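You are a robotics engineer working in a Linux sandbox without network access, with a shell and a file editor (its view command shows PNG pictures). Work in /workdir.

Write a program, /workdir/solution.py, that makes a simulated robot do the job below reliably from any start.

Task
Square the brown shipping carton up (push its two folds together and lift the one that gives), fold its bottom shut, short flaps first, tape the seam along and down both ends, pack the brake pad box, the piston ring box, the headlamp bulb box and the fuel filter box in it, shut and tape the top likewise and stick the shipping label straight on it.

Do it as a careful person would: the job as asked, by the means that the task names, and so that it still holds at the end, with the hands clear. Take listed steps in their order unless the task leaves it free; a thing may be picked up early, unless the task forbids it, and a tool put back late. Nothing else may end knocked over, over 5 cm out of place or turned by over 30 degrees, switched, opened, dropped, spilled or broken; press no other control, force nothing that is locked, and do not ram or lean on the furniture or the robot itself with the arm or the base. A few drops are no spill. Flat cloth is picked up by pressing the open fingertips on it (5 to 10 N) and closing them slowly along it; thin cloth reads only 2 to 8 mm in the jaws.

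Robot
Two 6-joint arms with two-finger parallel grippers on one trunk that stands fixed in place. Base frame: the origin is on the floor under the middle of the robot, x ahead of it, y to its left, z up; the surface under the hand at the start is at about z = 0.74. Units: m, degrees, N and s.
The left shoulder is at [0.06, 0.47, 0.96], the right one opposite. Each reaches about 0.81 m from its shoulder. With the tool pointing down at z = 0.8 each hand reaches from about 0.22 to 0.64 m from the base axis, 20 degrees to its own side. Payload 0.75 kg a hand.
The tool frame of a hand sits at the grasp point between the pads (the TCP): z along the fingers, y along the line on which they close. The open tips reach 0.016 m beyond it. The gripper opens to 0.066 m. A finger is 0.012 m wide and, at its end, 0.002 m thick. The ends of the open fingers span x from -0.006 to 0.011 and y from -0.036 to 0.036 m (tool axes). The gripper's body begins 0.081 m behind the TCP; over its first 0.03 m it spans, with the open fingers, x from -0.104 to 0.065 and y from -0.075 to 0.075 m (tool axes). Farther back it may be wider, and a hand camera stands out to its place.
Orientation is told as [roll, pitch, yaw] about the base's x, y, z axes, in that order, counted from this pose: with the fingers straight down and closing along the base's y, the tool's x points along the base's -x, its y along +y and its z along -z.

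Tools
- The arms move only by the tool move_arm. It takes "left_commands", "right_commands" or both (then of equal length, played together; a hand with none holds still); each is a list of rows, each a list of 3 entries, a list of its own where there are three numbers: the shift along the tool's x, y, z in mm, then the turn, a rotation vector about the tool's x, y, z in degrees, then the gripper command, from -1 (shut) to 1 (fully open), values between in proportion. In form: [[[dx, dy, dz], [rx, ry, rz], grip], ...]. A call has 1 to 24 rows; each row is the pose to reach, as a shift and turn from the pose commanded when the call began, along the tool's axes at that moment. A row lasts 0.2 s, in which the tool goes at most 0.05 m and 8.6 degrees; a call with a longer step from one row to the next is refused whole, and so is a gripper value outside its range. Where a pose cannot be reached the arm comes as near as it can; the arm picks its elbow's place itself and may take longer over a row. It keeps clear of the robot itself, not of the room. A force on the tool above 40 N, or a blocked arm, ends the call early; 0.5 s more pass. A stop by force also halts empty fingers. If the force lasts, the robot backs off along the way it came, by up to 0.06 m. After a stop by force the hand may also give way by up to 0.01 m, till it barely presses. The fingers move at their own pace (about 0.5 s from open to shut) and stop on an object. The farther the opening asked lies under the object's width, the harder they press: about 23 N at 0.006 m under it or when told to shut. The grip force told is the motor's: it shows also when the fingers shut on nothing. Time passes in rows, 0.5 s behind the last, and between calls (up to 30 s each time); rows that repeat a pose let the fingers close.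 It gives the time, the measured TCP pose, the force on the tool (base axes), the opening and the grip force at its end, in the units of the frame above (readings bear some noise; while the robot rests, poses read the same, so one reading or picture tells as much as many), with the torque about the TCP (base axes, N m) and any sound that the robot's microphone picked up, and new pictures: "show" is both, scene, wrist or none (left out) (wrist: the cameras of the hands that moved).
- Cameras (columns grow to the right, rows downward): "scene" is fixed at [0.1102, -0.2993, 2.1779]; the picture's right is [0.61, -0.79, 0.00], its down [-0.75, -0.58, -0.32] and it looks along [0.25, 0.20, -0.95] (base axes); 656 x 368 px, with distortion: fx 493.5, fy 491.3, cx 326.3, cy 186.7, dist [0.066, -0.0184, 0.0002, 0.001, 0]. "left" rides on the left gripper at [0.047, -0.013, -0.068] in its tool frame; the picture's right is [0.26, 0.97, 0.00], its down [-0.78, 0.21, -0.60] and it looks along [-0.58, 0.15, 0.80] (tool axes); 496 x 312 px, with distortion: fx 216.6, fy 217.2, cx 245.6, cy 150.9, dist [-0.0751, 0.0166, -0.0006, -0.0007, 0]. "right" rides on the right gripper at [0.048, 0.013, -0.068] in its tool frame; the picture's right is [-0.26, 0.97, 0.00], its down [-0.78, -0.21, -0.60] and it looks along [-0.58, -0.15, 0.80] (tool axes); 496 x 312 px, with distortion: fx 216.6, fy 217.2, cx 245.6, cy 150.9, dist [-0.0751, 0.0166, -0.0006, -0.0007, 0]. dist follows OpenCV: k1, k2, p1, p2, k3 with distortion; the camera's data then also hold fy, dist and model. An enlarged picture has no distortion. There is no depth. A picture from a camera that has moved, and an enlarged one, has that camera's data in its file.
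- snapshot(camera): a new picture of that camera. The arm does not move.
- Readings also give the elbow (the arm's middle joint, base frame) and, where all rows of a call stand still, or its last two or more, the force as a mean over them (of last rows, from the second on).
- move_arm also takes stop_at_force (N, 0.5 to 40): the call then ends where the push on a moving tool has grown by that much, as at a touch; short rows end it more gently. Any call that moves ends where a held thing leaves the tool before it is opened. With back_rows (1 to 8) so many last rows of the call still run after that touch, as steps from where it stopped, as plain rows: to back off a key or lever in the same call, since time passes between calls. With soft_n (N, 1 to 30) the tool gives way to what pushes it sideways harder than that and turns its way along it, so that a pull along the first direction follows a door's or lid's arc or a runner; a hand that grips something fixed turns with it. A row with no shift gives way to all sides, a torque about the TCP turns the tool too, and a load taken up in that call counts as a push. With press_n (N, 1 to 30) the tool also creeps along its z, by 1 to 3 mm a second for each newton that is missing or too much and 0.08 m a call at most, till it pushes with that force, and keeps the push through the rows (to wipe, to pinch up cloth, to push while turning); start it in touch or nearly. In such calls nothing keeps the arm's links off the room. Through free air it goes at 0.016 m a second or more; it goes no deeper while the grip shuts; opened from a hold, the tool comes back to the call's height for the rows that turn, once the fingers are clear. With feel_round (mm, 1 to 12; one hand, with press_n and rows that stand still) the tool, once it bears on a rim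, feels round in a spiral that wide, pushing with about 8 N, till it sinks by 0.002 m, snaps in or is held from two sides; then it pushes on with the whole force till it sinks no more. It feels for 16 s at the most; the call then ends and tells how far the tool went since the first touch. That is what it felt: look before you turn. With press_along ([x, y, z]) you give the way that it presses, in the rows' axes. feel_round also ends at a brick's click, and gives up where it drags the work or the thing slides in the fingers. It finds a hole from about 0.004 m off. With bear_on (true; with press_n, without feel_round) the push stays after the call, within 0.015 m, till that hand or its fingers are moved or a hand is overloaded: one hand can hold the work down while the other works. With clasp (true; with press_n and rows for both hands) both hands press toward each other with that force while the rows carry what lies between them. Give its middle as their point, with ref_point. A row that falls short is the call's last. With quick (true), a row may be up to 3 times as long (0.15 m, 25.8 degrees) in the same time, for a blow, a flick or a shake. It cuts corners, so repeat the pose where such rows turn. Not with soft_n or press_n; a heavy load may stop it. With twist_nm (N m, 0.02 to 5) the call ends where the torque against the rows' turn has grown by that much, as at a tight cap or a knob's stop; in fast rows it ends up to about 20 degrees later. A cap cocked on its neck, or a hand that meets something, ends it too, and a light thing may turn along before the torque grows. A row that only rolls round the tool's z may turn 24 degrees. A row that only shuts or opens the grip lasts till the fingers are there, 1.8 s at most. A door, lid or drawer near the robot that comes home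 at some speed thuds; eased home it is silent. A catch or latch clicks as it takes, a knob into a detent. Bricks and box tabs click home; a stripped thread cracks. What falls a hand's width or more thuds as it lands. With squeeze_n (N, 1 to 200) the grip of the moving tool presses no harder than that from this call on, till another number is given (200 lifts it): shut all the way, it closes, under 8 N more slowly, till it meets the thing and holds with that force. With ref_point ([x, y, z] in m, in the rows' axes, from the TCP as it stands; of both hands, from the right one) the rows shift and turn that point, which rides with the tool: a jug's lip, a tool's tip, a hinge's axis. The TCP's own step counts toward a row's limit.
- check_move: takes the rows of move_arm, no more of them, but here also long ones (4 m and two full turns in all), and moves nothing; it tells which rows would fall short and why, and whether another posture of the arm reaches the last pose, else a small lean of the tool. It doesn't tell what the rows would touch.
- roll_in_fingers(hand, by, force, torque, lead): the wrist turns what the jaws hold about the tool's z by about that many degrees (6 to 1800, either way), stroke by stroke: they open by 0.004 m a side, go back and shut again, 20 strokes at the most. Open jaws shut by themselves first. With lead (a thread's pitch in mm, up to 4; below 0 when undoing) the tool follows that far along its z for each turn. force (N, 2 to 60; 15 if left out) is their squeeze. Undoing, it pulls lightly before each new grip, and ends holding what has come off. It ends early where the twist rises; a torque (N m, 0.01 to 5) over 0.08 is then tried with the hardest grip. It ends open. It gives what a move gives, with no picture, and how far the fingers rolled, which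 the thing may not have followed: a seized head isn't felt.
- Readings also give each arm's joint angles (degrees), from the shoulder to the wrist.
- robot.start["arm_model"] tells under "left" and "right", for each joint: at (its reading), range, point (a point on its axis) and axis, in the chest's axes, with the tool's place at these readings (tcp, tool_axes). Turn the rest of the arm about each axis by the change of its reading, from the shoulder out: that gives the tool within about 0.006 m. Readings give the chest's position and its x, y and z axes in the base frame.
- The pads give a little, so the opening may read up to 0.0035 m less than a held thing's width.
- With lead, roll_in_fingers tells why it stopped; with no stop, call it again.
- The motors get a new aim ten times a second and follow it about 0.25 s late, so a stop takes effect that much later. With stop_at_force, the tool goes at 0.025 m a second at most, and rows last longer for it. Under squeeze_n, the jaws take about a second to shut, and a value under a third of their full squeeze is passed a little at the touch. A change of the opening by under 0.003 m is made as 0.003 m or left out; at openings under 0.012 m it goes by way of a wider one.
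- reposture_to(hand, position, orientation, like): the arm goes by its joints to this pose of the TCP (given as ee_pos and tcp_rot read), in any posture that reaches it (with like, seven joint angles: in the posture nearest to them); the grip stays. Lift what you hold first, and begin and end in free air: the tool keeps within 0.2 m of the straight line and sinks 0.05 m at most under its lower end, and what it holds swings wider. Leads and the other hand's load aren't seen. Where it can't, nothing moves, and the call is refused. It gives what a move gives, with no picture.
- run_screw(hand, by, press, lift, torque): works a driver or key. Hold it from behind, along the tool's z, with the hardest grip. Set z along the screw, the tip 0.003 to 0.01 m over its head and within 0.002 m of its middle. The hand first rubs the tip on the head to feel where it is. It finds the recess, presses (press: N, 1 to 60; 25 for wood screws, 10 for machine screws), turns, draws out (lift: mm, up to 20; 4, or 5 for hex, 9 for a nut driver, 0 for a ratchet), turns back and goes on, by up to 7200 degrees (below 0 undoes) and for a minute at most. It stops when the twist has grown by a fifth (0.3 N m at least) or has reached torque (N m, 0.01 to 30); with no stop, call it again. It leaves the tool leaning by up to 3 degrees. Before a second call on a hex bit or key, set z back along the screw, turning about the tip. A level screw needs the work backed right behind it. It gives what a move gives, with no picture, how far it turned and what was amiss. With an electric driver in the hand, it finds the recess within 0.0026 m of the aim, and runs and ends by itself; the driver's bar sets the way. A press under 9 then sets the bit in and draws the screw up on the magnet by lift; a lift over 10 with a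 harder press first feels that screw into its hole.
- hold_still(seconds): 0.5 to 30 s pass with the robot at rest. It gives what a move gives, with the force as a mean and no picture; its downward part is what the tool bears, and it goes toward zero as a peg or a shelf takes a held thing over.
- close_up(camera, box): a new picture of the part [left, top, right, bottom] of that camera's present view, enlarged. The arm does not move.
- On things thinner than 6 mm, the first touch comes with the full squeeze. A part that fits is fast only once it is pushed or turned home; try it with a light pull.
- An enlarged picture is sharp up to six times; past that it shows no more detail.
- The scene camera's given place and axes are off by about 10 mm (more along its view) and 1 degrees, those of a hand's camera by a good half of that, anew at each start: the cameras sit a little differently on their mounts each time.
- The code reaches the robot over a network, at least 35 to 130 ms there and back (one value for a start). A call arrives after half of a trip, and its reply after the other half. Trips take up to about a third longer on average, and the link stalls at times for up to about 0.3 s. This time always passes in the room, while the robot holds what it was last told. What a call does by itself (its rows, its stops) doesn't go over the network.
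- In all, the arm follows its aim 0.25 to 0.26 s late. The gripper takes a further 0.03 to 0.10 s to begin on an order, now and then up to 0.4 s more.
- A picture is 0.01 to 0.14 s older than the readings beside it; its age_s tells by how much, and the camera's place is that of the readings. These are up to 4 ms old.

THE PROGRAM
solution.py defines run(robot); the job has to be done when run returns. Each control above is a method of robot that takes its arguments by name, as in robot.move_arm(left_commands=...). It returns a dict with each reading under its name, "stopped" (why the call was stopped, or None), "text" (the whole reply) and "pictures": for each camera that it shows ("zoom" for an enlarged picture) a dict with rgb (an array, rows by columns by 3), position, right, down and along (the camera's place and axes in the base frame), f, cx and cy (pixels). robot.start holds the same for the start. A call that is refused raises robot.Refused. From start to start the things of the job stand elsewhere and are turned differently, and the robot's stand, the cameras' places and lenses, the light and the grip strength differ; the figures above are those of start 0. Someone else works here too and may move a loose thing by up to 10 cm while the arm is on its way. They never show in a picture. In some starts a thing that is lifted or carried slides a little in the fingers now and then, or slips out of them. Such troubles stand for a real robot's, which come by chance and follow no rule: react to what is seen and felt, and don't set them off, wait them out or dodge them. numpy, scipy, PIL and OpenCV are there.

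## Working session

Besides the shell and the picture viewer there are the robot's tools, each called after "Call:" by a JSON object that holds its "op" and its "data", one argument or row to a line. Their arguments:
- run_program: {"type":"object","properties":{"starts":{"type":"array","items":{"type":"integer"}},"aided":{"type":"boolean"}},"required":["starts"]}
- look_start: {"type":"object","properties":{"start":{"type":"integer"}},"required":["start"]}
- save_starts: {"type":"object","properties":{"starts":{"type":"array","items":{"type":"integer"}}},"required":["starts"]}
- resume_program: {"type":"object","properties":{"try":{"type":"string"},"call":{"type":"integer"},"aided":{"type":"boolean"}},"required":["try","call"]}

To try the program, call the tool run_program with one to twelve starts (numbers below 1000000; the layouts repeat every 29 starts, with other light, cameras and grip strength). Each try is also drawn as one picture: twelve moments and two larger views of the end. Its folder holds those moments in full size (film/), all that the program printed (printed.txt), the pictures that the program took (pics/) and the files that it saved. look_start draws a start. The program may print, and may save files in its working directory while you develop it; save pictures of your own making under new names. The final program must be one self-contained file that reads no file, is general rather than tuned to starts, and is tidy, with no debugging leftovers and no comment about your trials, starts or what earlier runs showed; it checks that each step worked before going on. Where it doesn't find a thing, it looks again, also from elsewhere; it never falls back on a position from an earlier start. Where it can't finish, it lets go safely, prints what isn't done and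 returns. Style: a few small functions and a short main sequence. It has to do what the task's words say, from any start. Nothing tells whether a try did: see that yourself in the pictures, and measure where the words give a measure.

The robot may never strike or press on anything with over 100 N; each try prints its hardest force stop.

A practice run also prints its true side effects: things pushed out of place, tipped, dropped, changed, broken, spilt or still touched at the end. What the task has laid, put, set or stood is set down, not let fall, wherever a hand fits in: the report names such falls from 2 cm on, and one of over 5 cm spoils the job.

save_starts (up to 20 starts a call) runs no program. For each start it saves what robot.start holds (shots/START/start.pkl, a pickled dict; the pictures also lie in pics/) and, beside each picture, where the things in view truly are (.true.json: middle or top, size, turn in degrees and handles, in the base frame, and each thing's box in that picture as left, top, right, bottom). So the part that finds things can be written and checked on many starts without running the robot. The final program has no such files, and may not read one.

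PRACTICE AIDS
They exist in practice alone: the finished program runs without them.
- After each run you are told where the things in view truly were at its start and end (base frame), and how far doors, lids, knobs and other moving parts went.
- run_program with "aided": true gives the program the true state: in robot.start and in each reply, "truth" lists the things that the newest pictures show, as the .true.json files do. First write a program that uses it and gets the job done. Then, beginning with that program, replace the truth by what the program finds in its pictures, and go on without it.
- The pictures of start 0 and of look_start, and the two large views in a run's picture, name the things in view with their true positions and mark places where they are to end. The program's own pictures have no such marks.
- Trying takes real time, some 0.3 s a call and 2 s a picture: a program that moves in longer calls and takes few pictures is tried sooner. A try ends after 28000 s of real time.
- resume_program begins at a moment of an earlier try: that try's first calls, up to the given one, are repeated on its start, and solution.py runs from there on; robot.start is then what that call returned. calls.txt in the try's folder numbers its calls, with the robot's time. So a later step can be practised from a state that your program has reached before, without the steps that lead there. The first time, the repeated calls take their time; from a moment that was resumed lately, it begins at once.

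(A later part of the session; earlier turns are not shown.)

View /workdir/runs/137_start27/film.png

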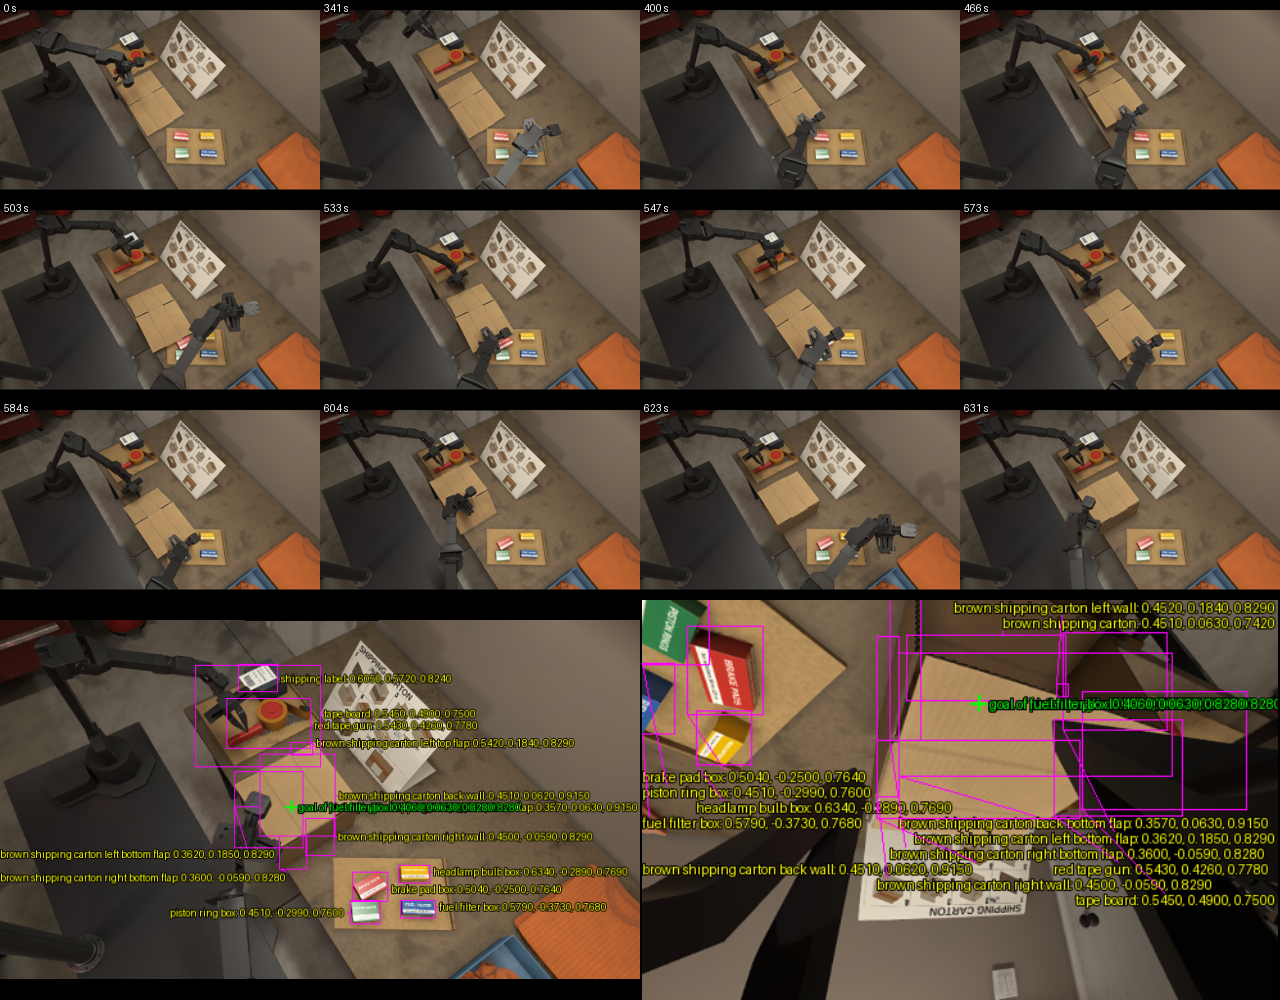

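```bash
cd /workdir && cat src/things.py src/see.py
```

```text
# ---------------------------------------------------------------- the things

NEAR, FAR, RIGHT_FLAP, LEFT_FLAP = range(4)
LONG_FLAPS = {LEFT: LEFT_FLAP, RIGHT: RIGHT_FLAP}
FLAP, FACE, FLOOR = 0.086, 0.053, -0.045
SPRUNG = (90, 90, 53, 53)  # where the flaps come to rest once they have been shut
FLAT = 2  # the angle between the walls of the carton as it comes
BOARD, SPARES_BOARD = TABLE + 0.009, vec(0.34, 0.21)
BRAKE, RING, BULB, FILTER = 'brake pad box', 'piston ring box', 'headlamp bulb box', 'fuel filter box'
GOODS = {BRAKE: vec(0.085, 0.052, 0.03), RING: vec(0.075, 0.055, 0.022),
         BULB: vec(0.078, 0.04, 0.04), FILTER: vec(0.088, 0.038, 0.038)}
LABEL, FEEDER, GUN_LEVEL = vec(0.114, 0.076), TABLE + 0.084, TABLE + 0.038
# The gun's frame lies in its roller, with x from the handle to the roller and z up when it lies on its side.
GUN_HANDLE = vec(-0.234, 0.035, 0)
GUN_GRIP = pose(vec(-0.184, 0.035, -0.018), lean(0, 10, 180))
GUN_HELD = pose(vec(-0.188, 0.035, -0.014), lean(0, 45.5, 180))  # lifted, it swings until the handle rests on the hand


@dataclass(frozen=True)
class Carton:
    """The carton, with the end that is worked on up or, when it lies, toward the robot."""
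    x: float
    y: float
    az: float
    shear: float = 90
    lying: bool = False
    based: bool = False  # whether the other end is shut
    flaps: tuple = (0, 0, 0, 0)
    taped: bool = False

    @property
    def level(self):
        """The frame in its middle with x along the seam and z up."""
        height = 0.004 + 0.085 * np.sin(np.radians(self.shear)) if self.lying else FACE if self.based else 0.137
        return pose(vec(self.x, self.y, TABLE + height), turn(Z, self.az))

    @property
    def frame(self):
        """The frame in its middle with x along the seam and z toward the end that is worked on."""
        return self.level @ pose(0 * Z, turn(X, -90 * self.lying))

    @property
    def shut(self):
        return min(self.flaps[2:]) > 78

    @property
    def half_length(self):
        return 0.124 + 0.085 * abs(np.cos(np.radians(self.shear)))

    def point(self, along, across, up):
        return at(self.level, (along, across, up))

    def hinge(self, flap):
        """The frame in the middle of a flap's hinge, with x out of the carton and y along the hinge."""
        side = 1 if flap in (FAR, LEFT_FLAP) else -1
        if flap in (NEAR, FAR):
            middle, out = vec(0.12 * side, 0, 0.047), self.shear - 90 * side
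        else:
            middle, out = 0.085 * side * heading(self.shear) + 0.051 * Z, 90 * side
        return self.frame @ pose(middle + 0.002 * heading(out), turn(Z, out))

    def on_flap(self, flap, angle, radius, off=0.0):
        """A point this far from a flap's hinge and `off` its outer face, were it folded by this angle."""
        return at(self.hinge(flap), turn(Y, -angle) @ vec(off, 0, radius))

    def bounds(self):
        skew, spread = np.radians(self.shear), FLAP * np.sin(np.radians(max(0, -min(self.flaps))))
        top = FACE + (0 if min(self.flaps) > 85 else FLAP)
        bottom = FACE + (0 if self.based else FLAP)
        return (backed(self.frame, (bottom - top) / 2),
                vec(self.half_length, 0.004 + 0.085 * np.sin(skew) + spread, (top + bottom) / 2))


def panel(frame, xs, ys):
    """The corners of a rectangle in a frame's xy plane."""
    return at(frame, [(xs[i], ys[j], 0) for i, j in ((0, 0), (1, 0), (1, 1), (0, 1))])


def sheet(frame, size):
    return [panel(frame, size[0] * vec(-0.5, 0.5), size[1] * vec(-0.5, 0.5))]


def block(frame, size):
    return [sheet(frame @ pose(side * size[k] / 2 * axis, np.roll(np.eye(3), -k - 1, 1)), np.roll(size, -k - 1))[0]
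            for k, axis in enumerate((X, Y, Z)) for side in (-1, 1)]


def circle(frame, centre, radius):
    """Slivers along a circle in a frame's xy plane."""
    return [panel(frame @ pose(centre, turn(Z, az)), (radius, radius + 1e-4), radius * vec(-0.2, 0.2)) for az in np.arange(0, 360, 22.5)]


def carton_faces(carton, eye):
    """The walls and flaps, each on the side of the card that faces the eye; tape hides the seam."""
    sealed = carton.taped and carton.shut
    faces = [sheet(carton.frame @ pose(FACE * Z), size)[0] for size in ((0.236, 0.178), (0.24, 0.048)) if sealed]
    for flap in (FAR, RIGHT_FLAP) if carton.shear == FLAT else range(4):
        (half, depth), angle = (0.085, 0.094) if flap in (NEAR, FAR) else (0.12, 0.102), carton.flaps[flap]
        wall = carton.hinge(flap) @ pose(0 * Z, turn(Y, -90))
        parts = [(wall, (-depth, 0), half)] + [(wall, (-depth - FLAP, -depth), half - 0.003)] * (not carton.based)
        parts += [(wall @ pose(0 * Z, turn(Y, -angle)), (-0.002 * (angle > 70), FLAP), half - 0.003)] * (not sealed)
        for frame, xs, width in parts:
            faces.append(panel(backed(frame, 0.002 * np.sign(frame[:3, 2] @ (frame[:3, 3] - eye))), xs, (-width, width)))
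    return faces


def gun_faces(frame):
    roll = [face for up, radius in ((0.025, 0.054), (0.025, 0.037), (-0.024, 0.054)) for face in circle(frame, vec(-0.104, 0.061, up), radius)]
    plate = at(frame, [(x, y, -0.029) for x, y in ((-0.178, 0.017), (0, -0.003), (-0.073, 0.074), (-0.178, 0.074))])
    return block(frame @ pose((-0.229, 0.035, 0)), vec(0.125, 0.02, 0.032)) + roll + [plate]


# ---------------------------------------------------------------- seeing

SCENE = 'scene'
DIRECTIONS, BLURS = 12, (1, 2.5, 6, 15)
FINE, MEDIUM, COARSE = range(3)
USUAL_ERRORS = np.concatenate([(0.004, 0.004, 0.008, 0.5, 0.5, 0.5)] * 2 + [(0.01, 0.01, 0.015, 1, 1, 1)]  # of the cameras' mounts,
                              + [(1.3, 0.8, 0.8, 2.5, 1.5, 2.5)] * 2 + [(0.03, 0.03, 3)])  # the joints and the carton's place
HUES = {BRAKE: (8, 16, 0.25), RING: (140, 30, 0.25), BULB: (81, 13, 0.58), FILTER: (-130, 35, 0.1)}  # middle, half width, least depth


def place_of(frame):
    return vec(*frame[:2, 3], azimuth(frame[:3, 0]))


def second(pair):
    return pair[1]


def camera_frame(picture):
    return pose(picture['position'], np.column_stack([picture[axis] for axis in ('right', 'down', 'along')]))


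def in_sight(eye, points, faces):
    """Which points no face hides."""
    origins, sides, rays = faces[:, 0] - eye, faces[:, (1, 3)] - faces[:, :1], points - eye
    normals = np.cross(sides[:, 0], sides[:, 1])
    shares = (origins * normals).sum(1) / (rays @ normals.T + 1e-15)
    hidden = (1 - shares) * norm(rays, axis=1, keepdims=True) > 0.0035
    for side in sides.swapaxes(0, 1):
        hidden &= np.abs((shares * (rays @ side.T) - (origins * side).sum(1)) / (side ** 2).sum(1) - 0.5) < 0.5
    return ~hidden.any(1)


class View:
    """A picture, freed of distortion, and the place of its camera. A shape is a function from values to faces."""

    def __init__(self, picture, frame):
        self.focal, self.centre = vec(picture['f'], picture.get('fy', picture['f'])), vec(picture['cx'], picture['cy'])
        lens = np.vstack([np.c_[np.diag(self.focal), self.centre], Z])
        self.rgb = cv2.undistort(picture['rgb'], lens, picture.get('dist', np.zeros(5))).astype(np.float32)
        self.frame, self.covered = frame, np.zeros(self.rgb.shape[:2], np.uint8)

    @property
    def eye(self):
        return self.frame[:3, 3]

    def pixels(self, points):
        local = at(inv(self.frame), points)
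        return local[..., :2] / np.maximum(local[..., 2:], 0.01) * self.focal + self.centre

    def on_level(self, pixel, height):
        """Where the ray through a pixel meets a level plane."""
        ray = self.frame[:3, :3] @ np.append((pixel - self.centre) / self.focal, 1)
        return self.eye + ray * (height - self.eye[2]) / ray[2]

    def shows(self, points):
        return self.sample(1 - self.covered, self.pixels(points)) > 0

    @staticmethod
    def sample(image, pixels):
        return cv2.remap(image, np.float32(pixels).reshape(1, -1, 2), None, cv2.INTER_NEAREST)[0]

    @cached_property
    def colour(self):
        """Brightness, red against green and green against blue, as logarithms so that shade changes only the first."""
        red, green, blue = cv2.split(np.log(cv2.GaussianBlur(self.rgb, (0, 0), 0.8) + 12))
        return cv2.merge([green, red - green, green - blue])

    @cached_property
    def edges(self):
        """For each blur and direction, how much more edge there is at a pixel than around it: a step, a crease or a row of flutes."""
        def slope(image, x, y):
            return cv2.filter2D(image, -1, (x * np.outer((1, 2, 1), (-1, 0, 1)) + y * np.outer((-1, 0, 1), (1, 2, 1))) / 8)

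        colour, spots, maps = self.colour * np.float32((1, 2, 2)), np.dstack(np.meshgrid(*[np.arange(-8.0, 9)] * 2)), []
        for x, y, _ in (heading(180 * k / DIRECTIONS) for k in range(DIRECTIONS)):
            line, ripple = np.exp(-(spots @ (x, y)) ** 2 - (spots ** 2).sum(2) / 32), slope(colour[..., 0], y, -x)
            step, mean, size = (cv2.filter2D(image, -1, line / line.sum()) for image in (slope(colour, x, y), ripple, np.abs(ripple)))
            edge = np.hypot(norm(step, axis=2), 2 * slope(step[..., 0], x, y)) + 1.5 * (size - np.abs(mean))
            edge /= cv2.GaussianBlur(edge, (0, 0), 3) + 2 * np.median(edge)
            blurred = [cv2.GaussianBlur(edge, (0, 0), blur) for blur in BLURS]
            maps.append([np.pad((1 - self.covered) * (fine - coarse - least), 1)
                         for fine, coarse, least in zip(blurred, blurred[1:], (0.04, 0.02, 0))])
        return np.ascontiguousarray(np.swapaxes(maps, 0, 1))

    def outline(self, faces):
        """Points every few pixels on the edges in sight, as mixtures of the corners, with their directions and weights."""
        corners = np.reshape(faces, (-1, 3))
        first = np.arange(len(corners))
        last = first + np.where(first % 4 == 3, -3, 1)
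        ways = self.pixels(corners[last]) - self.pixels(corners[first])
        counts = np.minimum(norm(ways, axis=1) / 6, 50).round().astype(int)
        edges = np.repeat(first, counts)
        shares = ((np.arange(len(edges)) - (counts.cumsum() - counts)[edges] + 0.5) / counts[edges])[:, None]
        mix = np.eye(len(corners))[edges] * (1 - shares) + np.eye(len(corners))[last[edges]] * shares
        directions = np.round((azimuth(ways.T) + 90) * DIRECTIONS / 180).astype(int)[edges] % DIRECTIONS
        seen = in_sight(self.eye, mix @ corners, np.array(faces))
        pixels = self.pixels(mix[seen] @ corners)
        return mix[seen], directions[seen], 1 / KDTree(pixels).query_ball_point(pixels, 4.5, return_length=True)

    def scorer(self, shape, values, units, level):
        """A function that tells how well the shape's edges show after steps from these values, taken as linear in them."""
        mix, directions, weights = self.outline(shape(values))
        here, *moved = (self.pixels(mix @ np.reshape(shape(values + step / 10), (-1, 3))) for step in (0, *units))
        slopes, (_, height, width) = np.reshape([10 * (pixels - here) for pixels in moved], (len(units), here.size)), self.edges[level].shape

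        def score(steps):
            pixels = np.clip(here + (steps @ slopes).reshape(len(steps), -1, 2) + 1.5, 0, (width - 1, height - 1)).astype(int)
            return self.edges[level].take((directions * height + pixels[..., 1]) * width + pixels[..., 0]) @ weights

        return score

    def support(self, faces):
        return self.scorer(lambda _: faces, 0, [], FINE)(np.zeros((1, 0)))[0]

    def improve(self, shape, values, spread, level, cost=lambda values: 0, count=200):
        """A random search that narrows in on better values."""
        score, random = self.scorer(shape, values, np.diag(spread), level), np.random.default_rng(0)
        best, cloud = 0 * spread, np.eye(len(spread))
        for _ in range(5):
            steps = np.vstack([best, best + random.normal(size=(count, len(cloud))) @ cloud])
            elite = steps[np.argsort(cost(values + steps * spread) - score(steps))[:count // 10]]
            best, cloud = elite[0], (elite - elite.mean(0)) / np.sqrt(len(elite) / 1.5)
        return values + best * spread

    def refine(self, shape, values, spread, **options):
        for level, share in ((MEDIUM, 1), (MEDIUM, 0.5), (FINE, 0.3), (FINE, 0.15)):
            values = self.improve(shape, values, share * vec(*spread), level, **options)
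        return values

    def search(self, shape, guesses, reach, spread, cost=lambda values: 0):
        """The best values within reach of any of these guesses, which begin with x and y."""
        step, units = 5 * norm(self.eye - (*guesses[0][:2], TABLE)) / self.focal[0], np.eye(len(spread))[:2]
        grid, found = np.array(list(product(*(np.arange(-size, size, step) for size in reach)))), []
        for values in guesses:
            scores = self.scorer(shape, values, units * step, COARSE)(grid / step)
            for _ in range(3):
                found.append((scores.max(), values + grid[scores.argmax()] @ units))
                scores[norm(grid - grid[scores.argmax()], axis=1) < 3 * step] = -np.inf
        starts = [guesses[0]] + [values for _, values in sorted(found, key=lambda entry: -entry[0])[:6]]
        fits = [self.refine(shape, values, spread, cost=cost) for values in starts]
        return max(fits, key=lambda values: self.support(shape(values)) - cost(values))

    def find(self, faces, height, guess, reach, turns):
        """The frame of a thing that lies level at this height, and the picture's support for it."""
        def frame(values):
            return pose((*values[:2], height), turn(Z, values[2]))

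        model = np.array(faces(np.eye(4)))
        best = frame(self.search(lambda values: at(frame(values), model), guess + np.outer(turns, Z), reach, (0.008, 0.008, 4)))
        return best, self.support(at(best, model))

    def carton(self, guess, loose=(), reach=0.11):
        """The carton of this kind that fits best, and how well; the loose flaps may stand anyhow."""
        def state(values):
            return replace(guess, x=values[0], y=values[1], az=values[2], shear=values[3], flaps=tuple(values[4:]))

        def shape(values):
            return carton_faces(state(values), self.eye)

        def cost(values):
            return np.abs(values - first) @ vec(20, 20, 0.05, 0.03, *(0.04 if flap in loose else 0.25 for flap in range(4)))

        def merit(values):
            return self.support(shape(values)) - cost(values)

        first, steps = vec(guess.x, guess.y, guess.az, guess.shear, *guess.flaps), np.eye(8)
        spread = vec(0.006, 0.006, 3, *[5 * (guess.shear != FLAT and not guess.shut)] * 5)
        skews = (0,) if guess.based or guess.shut or guess.shear == FLAT else (0, -12, 12)
        guesses = [first + az * steps[2] + skew * steps[3] for az in (0, -7, 7, -14, 14, -21, 21) for skew in skews]
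        best = self.search(shape, guesses, (reach, reach), spread, cost)
        for flap in () if guess.shut else loose:
            best = max([best] + [best + (angle - best[4 + flap]) * steps[4 + flap] for angle in range(-48, 106, 3)], key=merit)
        best = self.refine(shape, best, spread / 2, cost=cost)
        return state(best), merit(best)

    def patches(self, mask, height):
        """The place and length of each patch in a mask, taken to lie at this height."""
        mask = cv2.morphologyEx(mask * (1 - self.covered), cv2.MORPH_OPEN, np.ones((3, 3)))
        for contour in cv2.findContours(mask, cv2.RETR_EXTERNAL, cv2.CHAIN_APPROX_SIMPLE)[0]:
            middle, size, az = cv2.minAreaRect(np.float32([self.on_level(pixel, height)[:2] for pixel in contour[:, 0]]))
            yield vec(*middle, az + 90 * (size[1] > size[0])), max(size)

    def box(self, name, floor):
        """The frame of a box that stands at this level, and how well its edges and its colour show."""
        def merit(frame, support):
            top = at(frame, size * list(product(np.linspace(-0.4, 0.4, 7), np.linspace(-0.4, 0.4, 7), [0.5])))
            return support * norm(frame[:3, 3] - self.eye) / 0.23 * min(1, 2.5 * self.sample(mask, self.pixels(top)).mean())

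        (hue, width, least), size, tint = HUES[name], GOODS[name], self.colour[..., 1] + 1j * self.colour[..., 2]
        mask = np.uint8((np.abs(wrapped(np.angle(tint, deg=True) - hue)) < width) & (np.abs(tint) > least))
        fits = [self.find(lambda frame: block(frame, size), floor + size[2] / 2, guess, (0.025, 0.025), (0, -12, 12, 90))
                for guess, length in self.patches(mask, floor + size[2]) if 0.3 < length / size[0] < 2]
        return max(((frame, merit(frame, support)) for frame, support in fits), key=second, default=(None, 0))

    def gun(self, guess, reach):
        return self.find(gun_faces, GUN_LEVEL, guess, reach, (0, -10, 10, -20, 20))

    def label(self, height, guess, reach):
        """The label's frame and how well it shows, by its edges and by being the brightest thing round."""
        frame, support = self.find(lambda frame: sheet(frame, LABEL), height, guess, reach, (0, -8, 8))
        rim = vec(*LABEL, 0) * [(along, across, 0) for along in np.linspace(0, 0.4, 5) for across in (-0.44, 0.44)]
        inner, outer = (self.tint(at(frame, rim * (1, share, 0)))[0] for share in (1, 1.3))
        return frame, support * (inner > outer + 0.25)

    def tint(self, points):
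        return np.median(self.sample(self.colour, self.pixels(points)), axis=0)

    def tape(self, spot):
        """How far the colour of the seam stands out from the card to either side, at a frame on the seam with z out of the card."""
        bands = at(spot, list(product(np.linspace(-0.005, 0.005, 4), np.linspace(-0.006, 0.006, 5), [0])))
        left, inner_left, inner_right, right = bands = [bands + across * spot[:3, 1] for across in (0.04, 0.01, -0.01, -0.04)]
        if spot[:3, 2] @ unit(self.eye - spot[:3, 3]) < 0.3 or not self.shows(np.vstack(bands)).all():
            return 0
        return min(norm((self.tint(inner) - self.tint(outer)) * (0.3, 1, 1)) for inner, outer in ((inner_left, left), (inner_right, right)))

    def sighting(self, carton):
        """The flat carton's frame as this picture has it, free in all six ways."""
        def frame(values):
            return shifted(nudge(vec(0, 0, *values[2:])) @ pose(0 * Z, turn(Z, carton.az)), vec(*values[:2], carton.level[2, 3]))

        model = at(inv(carton.level), carton_faces(carton, self.eye))
        return frame(self.search(lambda values: at(frame(values), model), [vec(carton.x, carton.y, 0, 0, 0, az) for az in (0, -5, 5)],
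                                 (0.06, 0.06), (0.005, 0.005, 0.008, 2.5, 2.5, 2)))

    def snapped(self, carton, frame):
        """Points on the edges of a carton in this frame, the nearest spots on edges of the picture, and the normals there."""
        model = at(inv(carton.level), carton_faces(carton, self.eye))
        mix, directions, _ = self.outline(at(frame, model))
        points, normals = mix @ model.reshape(-1, 3), heading(directions * 180 / DIRECTIONS)[:, :2]
        spots = self.pixels(at(frame, points))[:, None] + np.linspace(-4, 4, 33)[:, None] * normals[:, None]
        strength = map_coordinates(self.edges[FINE], [directions[:, None] + 0 * spots[..., 0], spots[..., 1] + 1, spots[..., 0] + 1], order=1)
        clear = strength.max(1) > 0.1
        return points[clear], spots[clear, strength[clear].argmax(1)], normals[clear]


class Sight:
    """The three cameras and where they truly sit: the scene camera in the room, the others on the hands."""

    def __init__(self, robot, arms):
        self.robot, self.arms, self.whole = robot, arms, robot.start['pictures'][SCENE]
        self.mounts = {hand: inv(arms.pose(hand)) @ camera_frame(robot.start['pictures'][hand]) for hand in SIDE}
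        self.mounts[SCENE] = camera_frame(self.whole)

    def hidden(self, points, centres, radii):
        """Which points these balls hide from the scene camera."""
        eye = self.mounts[SCENE][:3, 3]
        rays = (points - eye) / norm(points - eye, axis=1, keepdims=True)
        return (norm(np.cross(rays[:, None], centres - eye), axis=-1) < radii + 0.025).any(1)

    def scene(self, middle, radius):
        """An enlarged view of what lies round a point, with the arms masked."""
        view = View(self.whole, self.mounts[SCENE])
        centre, half = view.pixels(middle), radius * view.focal[0] / norm(middle - view.eye) * vec(1, 0.75)
        box = np.clip([centre - half, centre + half], 0, view.covered.shape[::-1]).astype(int).ravel().tolist()
        view = View(self.robot.close_up(camera=SCENE, box=box)['pictures']['zoom'], self.mounts[SCENE])
        for centres, radii in (arm_balls(hand, self.arms.joints(hand)) for hand in SIDE):
            for pixel, size in zip(view.pixels(centres), radii * view.focal[0] / norm(centres - view.eye, axis=1)):
                cv2.circle(view.covered, pixel.astype(int).tolist(), int(size), 1, -1)
        return view

    def wrist(self, hand):
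        """A view from a hand's camera, with the dark fingers masked."""
        self.arms.wait(0.4)
        view = View(self.robot.snapshot(camera=hand)['pictures'][hand], self.arms.pose(hand) @ self.mounts[hand])
        dark = np.uint8(view.rgb.max(2) < 0.33 * np.percentile(view.rgb.max(2), 95))
        dark[:len(dark) // 4] = 0
        view.covered = cv2.dilate(cv2.morphologyEx(dark, cv2.MORPH_OPEN, np.ones((7, 7))), np.ones((9, 9)))
        return view

    def calibrate(self, carton, shots):
        """Finds the mounts and joint offsets under which the shots, each a camera, its joints and a view, agree on the flat carton."""
        def meaning(values):
            *mounts, left, right, (x, y, az) = np.split(values * USUAL_ERRORS, range(6, 31, 6))
            return ({camera: self.mounts[camera] @ nudge(error) for camera, error in zip((LEFT, RIGHT, SCENE), mounts)},
                    {LEFT: left, RIGHT: right}, replace(carton, x=carton.x + x, y=carton.y + y, az=carton.az + az))

        def misses(values):
            (mounts, offsets, placed), found = meaning(values), []
            for (camera, joints, view), (points, spots, normals) in zip(shots, edges):
                view.frame = mounts[camera] if camera == SCENE else joint_frames(camera, joints + offsets[camera])[2] @ mounts[camera]
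                found.append(((view.pixels(at(placed.level, points)) - spots) * normals).sum(1))
            return np.concatenate(found)

        def residuals(values):
            pixels = misses(values)
            return np.r_[values, pixels / (1 + pixels ** 2) ** 0.25 / 3]

        values, frames = 0 * USUAL_ERRORS, [view.sighting(carton) for *_, view in shots]
        for _ in range(3):
            edges = [view.snapped(carton, frame) for (*_, view), frame in zip(shots, frames)]
            values = least_squares(residuals, values).x
            frames = [meaning(values)[2].level] * len(shots)
        if np.median(np.abs(misses(values))) > 1.1:
            raise Trouble('the views of the carton do not agree')
        self.mounts, offsets, carton = meaning(values)
        self.arms.offsets = {hand: self.arms.offsets[hand] + offsets[hand] for hand in SIDE}
        return carton
```

```bash
cd /workdir && cat src/dev.py; cat ctx.py; cat b.py; tail -15 runs/137_start27/log.txt | cut -c1-200
```

```text
# ================================================================ development shim (not in the final program)
import sys, pickle, base64, builtins, traceback, time
from PIL import Image
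np.set_printoptions(precision=3, suppress=True, linewidth=220)
TRUTH, FRESH, DEV = {}, {}, dict(n=0, step='', shots=0)
def log(*a):
    with open('log.txt', 'a') as f: builtins.print(*a, file=f)
print = log

class Spy:
    """Wraps the robot: counts calls, keeps the truth, saves pictures."""
    def __init__(s, robot):
        s.robot, s.start, s.Refused = robot, dict(robot.start), robot.Refused; s.note(robot.start)
        if 'STATE' in globals(): s.start = {**s.hold_still(seconds=.5), 'pictures': {c: s.snapshot(camera=c)['pictures'][c] for c in (LEFT, RIGHT, SCENE)}}
    def note(s, r):
        if 'left_ee_pos' in r: DEV['last'] = {k: v for k, v in r.items() if k != 'pictures'}
        if r.get('truth') and r.get('pictures'):
            FRESH.clear(); FRESH.update({t['name'].replace('brown shipping carton ', ''): t for t in r['truth']}); TRUTH.update(FRESH)
        return r
    def __getattr__(s, name):
        def f(**k):
            DEV['n'] += 1
            try: r = s.note(getattr(s.robot, name)(**k))
            except s.Refused as e: log('   REFUSED', DEV['n'], name, str(e)[:300]); raise
            extra = [l for l in r.get('text', '').split('\n') if not l.startswith(('left_', 'right_', 'chest', 'time_s', 'stops so', 'left joints allow', 'right joints allow')) and l.strip()]
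            if extra and name not in ('snapshot', 'close_up') and not all(l.startswith('heard') for l in extra): log('   NOTE', DEV['n'], ' | '.join(extra)[:300])
            return r
        return f

def native():
    """Carton from the truth: frame (x to left wall, y to back wall, z to top), shear, flap angles."""
    s = TRUTH['left wall']['now']
    for k in ('back wall', 'right wall', 'left wall'):
        if k in FRESH: s = 180 - FRESH[k]['now'] if k == 'back wall' else FRESH[k]['now']
    e = vec(-np.cos(np.radians(s)), np.sin(np.radians(s)), 0); o = vec(e[1], -e[0], 0)
    mid = {'left': .12 * X + .002 * o, 'right': -.12 * X - .002 * o, 'back': .085 * e + .002 * Y, 'front': -.085 * e - .002 * Y}
    A, B = [], []
    for src in (FRESH, TRUTH):
        for w, p in mid.items():
            if w + ' wall' in src: A.append(p); B.append(src[w + ' wall']['centre'])
            for end, sg in (('top', 1), ('bottom', -1)):
                if f'{w} {end} flap' in src: A.append(p + sg * Z * (.047 if w in ('left', 'right') else .051)); B.append(src[f'{w} {end} flap']['pivot'])
        if len(A) >= 3 and np.linalg.svd(np.array(A) - np.mean(A, 0))[1][1] > .02: break
    A, B = np.array(A), np.array(B); DEV['stale'] = src is TRUTH
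    R = Rotation.align_vectors(B - B.mean(0), A - A.mean(0))[0].as_matrix()
    return pose(B.mean(0) - R @ A.mean(0), R), s

def true_carton(based, guess=None):
    N, s = native(); end = 'top' if based else 'bottom'
    lying = abs(N[2, 2]) < .7
    up = N[:3, 2] * (1 if based else -1)
    if not lying and up[2] < 0: end = 'bottom' if based else 'top'; up = -up
    sx = 1 if N[:3, 0] @ heading(60) > 0 else -1
    x = N[:3, 0] * sx; sy = 1 if np.cross(up, x) @ N[:3, 1] > 0 else -1
    names = ('right', 'left')[::sx] + ('front', 'back')[::sy]
    fl = tuple(TRUTH.get(f'{w} {end} flap', {}).get('now', 0) for w in names)
    DEV['flaps seen'] = np.array([f'{w} {end} flap' in FRESH for w in names])
    if guess is not None and not lying: fl = tuple(f if f'{w} {end} flap' in FRESH else g for f, g, w in zip(fl, guess.flaps, names))
    DEV['tilt'] = round(np.degrees(np.arcsin(abs(N[2, 2])) if lying else np.arccos(min(1, abs(N[2, 2])))), 1); DEV['z'] = N[2, 3].round(3)
    return Carton(N[0, 3], N[1, 3], azimuth(x), s if sx * sy < 0 else 180 - s, lying, based and end == 'top', fl)

def true_gun(y=Y):
    if 'red tape gun' not in TRUTH:
        t = TRUTH['shipping label']; L = pose(vec(*t['centre'][:2], .778), turn(Z, t['yaw'] + 90)); return L @ pose(vec(-.155, -.164, 0) - GUN_HANDLE)
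    t = TRUTH['red tape gun']; h = np.array(t['handles'][0]); d = unit(np.array(t['centre']) - h)
    z = unit(np.cross(d, y)); R = np.column_stack([d, np.cross(z, d), z]) @ turn(Z, -10.25)
    return pose(h - R @ GUN_HANDLE, R)

def show(c): return f'({c.x:.3f},{c.y:.3f}) az {c.az:.0f} sh {c.shear:.0f}{" lying" * bool(c.lying)}{" based" * bool(c.based)}' + (f' tilt {DEV.get("tilt")} z {DEV.get("z")}' if DEV.get('tilt', 0) > .5 else '') + (f' fl {np.round(c.flaps).astype(int)}' if max(abs(f - 90) for f in c.flaps) > 1.5 else '')

def inside_text(c):
    out = []
    for k in GOODS:
        if k in TRUTH and c.based:
            p = at(inv(c.frame), TRUTH[k]['centre'])
            if abs(p[0]) < .15 and abs(p[1]) < .12: out.append(f'{k.split()[-2]}{"" if k in FRESH else "?"} {(p * 1000).round().astype(int)} y{wrapped(TRUTH[k]["yaw"] - c.az, 180):.0f}' + (f' t{TRUTH[k]["tilt"]}' if TRUTH[k]['tilt'] else ''))
    return ' '.join(out)

def changed(t):
    t = t.replace('?', '').replace('-0', '0'); same = t == DEV.get('inside'); DEV['inside'] = t; return '' if same else t

def keep(view, tag):
    DEV['view'] = view
    if SAVE: pickle.dump(dict(rgb=view.rgb.astype(np.uint8), view={k: view.__dict__[k] for k in ('focal', 'centre', 'frame', 'covered')}, truth=dict(TRUTH), fresh=dict(FRESH),
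                              carton=DEV['job'].carton and vars(DEV['job'].carton), hands={h: DEV['job'].arms.pose(h) for h in SIDE}), open(f'{DEV["n"]:04d}_{DEV["step"]}_{tag}.pkl', 'wb'))
    return view
_scene, _wrist = Sight.scene, Sight.wrist
Sight.scene = lambda s, *a: keep(_scene(s, *a), 'scene')
Sight.wrist = lambda s, hand: keep(_wrist(s, hand), hand)
def refresh():
    if TRUTH: DEV['job'].arms.robot.snapshot(camera='scene')
    return bool(TRUTH)
def mm(v): return (np.array(v) * 1000).round().astype(int)
def versus(c):
    if not refresh(): return ''
    t = true_carton(c.based, c); e = vec(1000 * (c.x - t.x), 1000 * (c.y - t.y), wrapped(c.az - t.az, 180), c.shear - t.shear, *np.subtract(c.flaps, t.flaps) * DEV['flaps seen'] * (not t.lying))
    if DEV['stale']: return ''
    if DEV['step'] == 'survey': return str(e[:3].round())
    if 'gauge' not in DEV and (not c.lying or c.shear == FLAT): DEV['gauge'] = e[:2]; return f'gauge {e[:3].round()}'
    if c.lying != t.lying or c.based != t.based or DEV['tilt'] > 4 or (abs(e - np.r_[DEV.get('gauge', e[:2]), [0] * 6]) > (7, 7, 3, 7, 12, 12, 12, 12)).any(): return '!! TRUE ' + show(t)
    return ''
_first = first_found
def first_found(what, least, fits):
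    ms = []
    def each():
        for f, m in fits: ms.append(round(m)); yield f, m
    try: f = _first(what, least, each())
    except Trouble: log(' ', DEV['n'], what, 'NOT FOUND', ms); raise
    if what == 'carton':
        DEV['tilt'] = 0; text = show(f); v = versus(f)
        key = vec(300 * f.x, 300 * f.y, f.az / 2, f.shear / 4, *np.divide(f.flaps, 5))
        if '!!' in v or 'gauge' in v or len(ms) > 1 or abs(key - DEV.get('looked', 999)).max() > 1: log(' ', DEV['n'], text, 'm', *ms, v); DEV['looked'] = key
    else:
        t = TRUTH and (true_gun() if what == 'tape gun' else true_label() if what == 'label' else what in TRUTH and pose(TRUTH[what]['centre'], turn(Z, TRUTH[what]['yaw'] + 90 * (what == 'spares board'))))
        o = GUN_HANDLE * (what == 'tape gun')
        if DEV['step'] == 'survey' or len(ms) > 1 or norm(at(f, o) - DEV.get(what, 9)) > .008 or not isinstance(t, np.ndarray) or norm((at(f, o) - at(t, o))[:2] - DEV.get('gauge', 0) / 1000) > .006: log(' ', DEV['n'], what, mm(at(f, o))[:2], f'{azimuth(f[:3, 0]):.0f} m', *ms, *(['err', mm(at(f, o) - at(t, o)), round(wrapped(azimuth(f[:3, 0]) - azimuth(t[:3, 0]), 180))] if isinstance(t, np.ndarray) else []))
        DEV[what] = at(f, o)
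    return f
def true_label(): t = TRUTH['shipping label']; return pose(t['centre'], turn(Z, t['yaw'] + 90))
_is_square = is_square
def is_square(job):
    r = _is_square(job)
    if job.carton.shear > 12: DEV['tilt'] = 0; log('   wrist', show(job.carton), versus(job.carton))
    return r
_take_hold = take_hold
def take_hold(job, *a):
    e = ''
    if refresh() and 'red tape gun' in FRESH:
        H = job.arms.pose(LEFT); T = true_gun(-H[:3, 1]); e = mm(T[:3, :3].T @ ((H @ inv(GUN_HELD) - T)[:3, 3] - (*DEV.get('gauge', vec(0, 0)) / 1000, 0)))
    aside, force = _take_hold(job, *a); DEV['held'] = DEV.get('held', '') + f' {e}{"" if not aside.any() else " ASIDE%+d" % (1000 * aside @ job.carton.frame[:3, 1])} f{force}'
    return aside, force
_lay = lay_tape
def lay_tape(job):
    DEV['held'] = ''
    try: _lay(job)
    finally: log('   held', DEV['held'])
_sealed, _tape = is_sealed, View.tape
def tape(s, spot): r = _tape(s, spot); k = tuple(spot[:3, 3]); DEV['tape'][k] = max(DEV['tape'].get(k, 0), r); return r
View.tape = tape
def is_sealed(job):
    DEV['tape'] = {}; r = _sealed(job)
    if DEV['tape']: log('   tape' if r else '   BARE tape', *(np.round([100 * DEV['tape'][tuple(p[:3, 3])] for p in tape_spots(job.carton, s)]).astype(int) for s in (1, -1)))
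    return r
_labelled = is_labelled
def is_labelled(job):
    r = _labelled(job)
    if refresh(): log('   labelled', r, label_extra(job.arms, true_carton(True)))
    return r
def named(f):
    def g(job, *a):
        before, DEV['step'] = DEV['step'], f.__name__
        try: return f(job, *a)
        finally: DEV['step'] = before
    return g
shut_and_hold, take_gun, lay_tape, put_gun_back, is_sealed, take_label = map(named, (shut_and_hold, take_gun, lay_tape, put_gun_back, is_sealed, take_label))
def see(job, tag, size=.2, up=.06):
    if 'DRY' not in globals(): Image.fromarray(_scene(job.sight, job.carton.level[:3, 3] + up * Z, size).rgb.astype(np.uint8)).save(f'{DEV["n"]:04d}_{DEV["step"]}_{tag}.png')

def probe(arms, tag=''):
    job = DEV['job']
    if 'DRY' in globals(): return
    arms.robot.snapshot(camera='scene'); c = true_carton(job.carton.based); S = inv(c.level); r = arms.reading
    hands = [f'{h[0].upper()} {(at(S, arms.pose(h)[:3, 3]) * 1000).round().astype(int)} F{(S[:3, :3] @ r[h + "_ft_force"]).round().astype(int)} g{arms.opening(h) * 1000:.0f}' for h in SIDE]
    now = show(c); same = now == DEV.get('shown'); DEV['shown'] = now
    hands = [t for h, t in zip(SIDE, hands) if DEV.get(h) is None or norm(DEV[h] - arms.pose(h)[:3, 3]) > .002]; DEV.update({h: arms.pose(h)[:3, 3] for h in SIDE})
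    if DEV['step'] == 'lay_tape': hands = []
    log(' ', DEV['n'], tag, *hands, '' if same else now, changed(inside_text(c)) if DEV['step'] == 'pack' else '', *([DEV['extra'](arms, c)] if DEV.get('extra') else []))

def gun_extra(arms, c):
    if arms.opening(LEFT) > .05 or arms.opening(LEFT) < .01 or 'red tape gun' not in FRESH: return ''
    G = inv(c.frame) @ true_gun(-arms.pose(LEFT)[:3, 1]); x = G[:3, 0]; H = inv(true_gun(-arms.pose(LEFT)[:3, 1])) @ arms.pose(LEFT)
    h = ' '.join(l[7:] for l in arms.reading['text'].splitlines() if l.startswith('heard'))
    E = at(inv(c.frame) @ arms.pose(LEFT), arms.tool[LEFT])
    return f'GUN {(G[:3, 3] * 1000).round().astype(int)} est {(E * 1000).round().astype(int)} lean {np.degrees(np.arctan2(-x[0], -x[2])):.0f} side {np.degrees(np.arcsin(-x[1])):.0f} piv {np.degrees(np.arctan2(H[0, 2], -H[2, 2])):.0f} tw {np.degrees(np.arcsin(H[1, 2])):.0f} F{(c.frame[:3, :3].T @ arms.reading["left_ft_force"]).round().astype(int)} d{(arms.aimed_joints(LEFT) - arms.joints(LEFT)).round().astype(int)} {h}'
def label_extra(arms, c):
    l = FRESH.get('shipping label')
    return l and f"LABEL {(at(inv(c.frame), l['centre']) * 1000).round().astype(int)} yaw {wrapped(l['yaw'] + 90 - c.az, 180):.0f} tilt {l['tilt']}"
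DEV['extra'] = lambda arms, c: (label_extra if 'label' in DEV['step'] else gun_extra)(arms, c)

_play = Arms.play
def play(s, rows, **o):
    if DEV['step'] not in VERBOSE or 'DRY' in globals(): return _play(s, rows, **o)
    n = len(next(iter(rows.values())))
    for k in range(0, n, CHUNK):
        try: _play(s, {h: f[k:k + CHUNK] for h, f in rows.items()}, **o)
        finally:
            if not DEV.get('quiet'): probe(s)
Arms.play = play
_reach = Arms.reach
def reach(s, *a, **k):
    DEV['quiet'] = True
    try: _reach(s, *a, **k)
    finally: DEV['quiet'] = False
    if DEV['step'] in VERBOSE: probe(s, 'reached')
Arms.reach = reach
_swing = Arms.swing
def swing(s, *a, **k):
    DEV['quiet'] = True
    try: _swing(s, *a, **k)
    finally: DEV['quiet'] = False
Arms.swing = swing

def run(robot):
    robot = Spy(robot); job = DEV['job'] = Job(robot); first = 0
    if 'STATE' in globals():
        st = pickle.loads(base64.b64decode(STATE)); first = st['k']; DEV['n'] += st['n']
        job.__dict__.update(st['job']); job.arms.__dict__.update(st['arms']); TRUTH.update({**st['truth'], **TRUTH})
        if job.carton: job.carton = Carton(**job.carton); job.expect()
        job.bare = []; job.sight.__dict__.update(st['sight']); st['gauge'] is None or DEV.update(gauge=st['gauge'])
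    for k, step in list(enumerate([s for _, s in STEPS] + [None]))[first:]:
        j = {a: b for a, b in job.__dict__.items() if a not in ('arms', 'sight', 'bare')}
        if job.carton: j['carton'] = dict(job.carton.__dict__)
        with open('state.pkl', 'ab') as f: pickle.dump(dict(k=k, n=DEV['n'], gauge=DEV.get('gauge'), job=j, truth=dict(TRUTH), q={h: job.arms.joints(h) for h in SIDE}, arms={a: b for a, b in job.arms.__dict__.items() if a not in ('robot', 'reading')}, sight={a: b for a, b in job.sight.__dict__.items() if a not in ('robot', 'arms', 'whole')}), f)
        if step is None or k > LAST: break
        DEV['step'] = step.__name__; log(f'== {k} {step.__name__} {DEV["n"]} t={job.arms.reading["time_s"]:.0f}')
        try: step(job)
        except Exception: log(traceback.format_exc()[-400:] if not isinstance(sys.exc_info()[1], Trouble) else f'FAILED {sys.exc_info()[1]}'); break
        if step is pack and refresh(): log('  ', inside_text(true_carton(True)))
        if k == 0: log('   offsets', *(job.arms.offsets[h].round(1) for h in SIDE))
    log('== end call', DEV['n'], 't', job.arms.reading['time_s'])
import pickle, glob, sys, time, os, json
import numpy as np
np.set_printoptions(precision=3, suppress=True, linewidth=220)
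R_ = lambda f: open('/workdir/src/' + f).read()
VERBOSE, CHUNK, LAST, SAVE, USE_TRUTH = [], 24, 99, False, True
exec(R_('core.py') + R_('things.py') + R_('see.py') + R_('job.py') + R_('dev.py').replace('print = log', ''))
cv2.setNumThreads(1)
from sheet import sheet as montage
def set_truth(truth, fresh=None):
    TRUTH.clear(); TRUTH.update(truth); FRESH.clear(); FRESH.update(truth if fresh is None else fresh)
def given(p): return pose(p['position'], np.column_stack([p[w] for w in ('right', 'down', 'along')]))
def draw(view, faces, im=None, col=(0, 255, 0), k=1):
    if im is None: im = cv2.resize(view.rgb.clip(0, 255).astype(np.uint8), None, fx=k, fy=k, interpolation=cv2.INTER_CUBIC)
    w = view.outline(faces)[0]
    for p in view.pixels(w @ np.reshape(faces, (-1, 3))):
        if abs(p).max() < 5000: cv2.circle(im, tuple(((p + .5) * k - .5).round().astype(int).tolist()), 1, col, -1)
    return im
def delta(p): return pose(p[:3], cv2.Rodrigues(np.radians(p[3:6]))[0])
def world():
    faces = carton_faces(replace(true_carton(False), shear=FLAT), vec(0,0,2))
    for k in GOODS:
        if k in TRUTH: faces += block(pose(TRUTH[k]['centre'], turn(Z, TRUTH[k]['yaw'])), GOODS[k])
    if 'shipping label' in TRUTH: faces += sheet(true_label(), LABEL)
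    return np.array(faces)
def start_truth(s):
    T = json.load(open(glob.glob(f'shots/{s}/pics/*scene*.true.json')[0])); T = T if isinstance(T, list) else T.get('things', T)
    set_truth({t['name'].replace('brown shipping carton ', ''): t for t in T}); return pickle.load(open(f'shots/{s}/start.pkl', 'rb'))
def cover(v, last):
    for hand in SIDE:
        c, r = arm_balls(hand, np.delete(last[hand + '_joint angles'], 2).astype(float))
        for p, a in zip(v.pixels(c), r * v.focal[0] / norm(c - v.eye, axis=1)): cv2.circle(v.covered, p.round().astype(int).tolist(), int(a), 1, -1)
def scene_fix(v, faces):
    """Transform that takes the given scene camera to the true one."""
    pivot = vec(.45, 0, .75)
    def move(p): return pose(pivot) @ delta(p) @ pose(-pivot)
    shape = lambda p: at(move(p), faces)
    best = []
    for seed in range(6):
        p = (seed > 0) * np.random.default_rng(seed).normal(size=6) * vec(.015, .015, .003, .2, .2, .5)
        p = v.improve(shape, p, vec(.02, .02, .01, .3, .3, 1), COARSE, count=600)
        p = v.refine(shape, p, (.008, .008, .012, .4, .4, .8), count=400, cost=lambda p: ((p[..., 3:5] / .5) ** 2).sum(-1) * .5); best.append((v.support(shape(p)), p))
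    return inv(move(max(best, key=lambda b: b[0])[1]))
exec(os.environ.get('SET', ''))
def saved(f):
    d = pickle.load(open(f, 'rb')); v = View.__new__(View); v.__dict__.update(d['view']); v.rgb = d['rgb'].astype(np.float32); set_truth(d['truth'], d['fresh'])
    d['carton'] = d['carton'] and Carton(**d['carton']); return v, d
#!/usr/bin/env python3
"""Builds solution.py for development: b.py [-r RUN[:START] STEP] [-l LAST] [-v step,step] [-c CHUNK] [-s] [-p] [-x extra.py]"""
import argparse, glob, pickle, base64, os
a = argparse.ArgumentParser(); a.add_argument('-r', nargs=2); a.add_argument('-l', type=int, default=99); a.add_argument('-v', default='none'); a.add_argument('-c', type=int, default=24)
a.add_argument('-s', action='store_true'); a.add_argument('-p', action='store_true'); a.add_argument('-x'); a.add_argument('-o', default='solution.py'); a = a.parse_args()
R = lambda f: open('/workdir/src/' + f).read() if os.path.exists('/workdir/src/' + f) else ''
head = f'\nVERBOSE, CHUNK, LAST, SAVE, USE_TRUTH = {a.v.split(",")!r}, {a.c}, {a.l}, {a.s}, {not a.p}\n'
if a.r:
    n, _, st = a.r[0].partition(":"); d = glob.glob(f"/workdir/runs/{int(n):03d}_" + (f"start{st}" if st else "*"))[0]; f = open(d + '/state.pkl', 'rb'); got = None
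    while True:
        try: s = pickle.load(f)
        except EOFError: break
        if s['k'] == int(a.r[1]): got = s
    head += 'STATE = ' + repr(base64.b64encode(pickle.dumps(got))) + '\n'; print('resume', os.path.basename(d), 'call', got['n'])
open('/workdir/' + a.o, 'w').write(R('core.py') + R('things.py') + R('see.py') + R('job.py') + head + R('dev.py') + (open(a.x).read() if a.x else ''))
  373  L [212   3 -21] F[ 4  5 15] g0   
  375  L [196   4 -21] F[13  5 14] g0 R [-212   10   14] F[-5  4  3] g0 (0.451,-0.042) az 91 sh 16 lying fl [0 0 0 1]  
  377  R [-210   10   19] F[-7  1 -2] g0 (0.451,-0.042) az 91 sh 19 lying fl [0 0 0 1]  
  379  L [192   4 -28] F[20  4  6] g0 R [-208   11   23] F[-16   1   2] g0 (0.453,-0.041) az 92 sh 22 lying fl [0 0 0 1]  
  381  R [-191   10   55] F[-10   3   6] g0 (0.453,-0.020) az 92 sh 48 lying fl [0 0 0 1]  
  383  L [128   2 -80] F[ 7 -3 -1] g0 R [-148    8   82] F[-11   4  26] g0 (0.452,0.026) az 92 sh 83 lying fl [0 0 0 1]  
  385  L [281   8  84] F[ 0  1 -3] g0 R [-146    8   81] F[-8  2 25] g0 (0.452,0.028) az 92 sh 84 lying fl [0 0 0 1]  
  387  L [190  14 111] F[ 0  1 -3] g0 R [-108    3   28] F[-8  4  5] g0 (0.451,0.119) az 90 sh 135 lying fl [0 0 0 1]  
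  389  (0.451,0.120) az 90 sh 135 lying fl [0 0 0 1]  
  391  R [-55   3 128] F[ 2 -1 -4] g0 (0.451,0.063) az 90 sh 90 lying fl [0 0 0 1]  
  394 (0.450,0.057) az 89 sh 90 lying fl [ 1 -1 -3 -1] m 62 
  396  R [-507 -211  274] F[  3 -14   5] g66   
  399  R [-121  167  189] F[ 7 -2  1] g66   
   wrist (0.448,0.056) az 88 sh 89 lying fl [ 1 -1 -2  0] 
== end call 401 t 628.6
```

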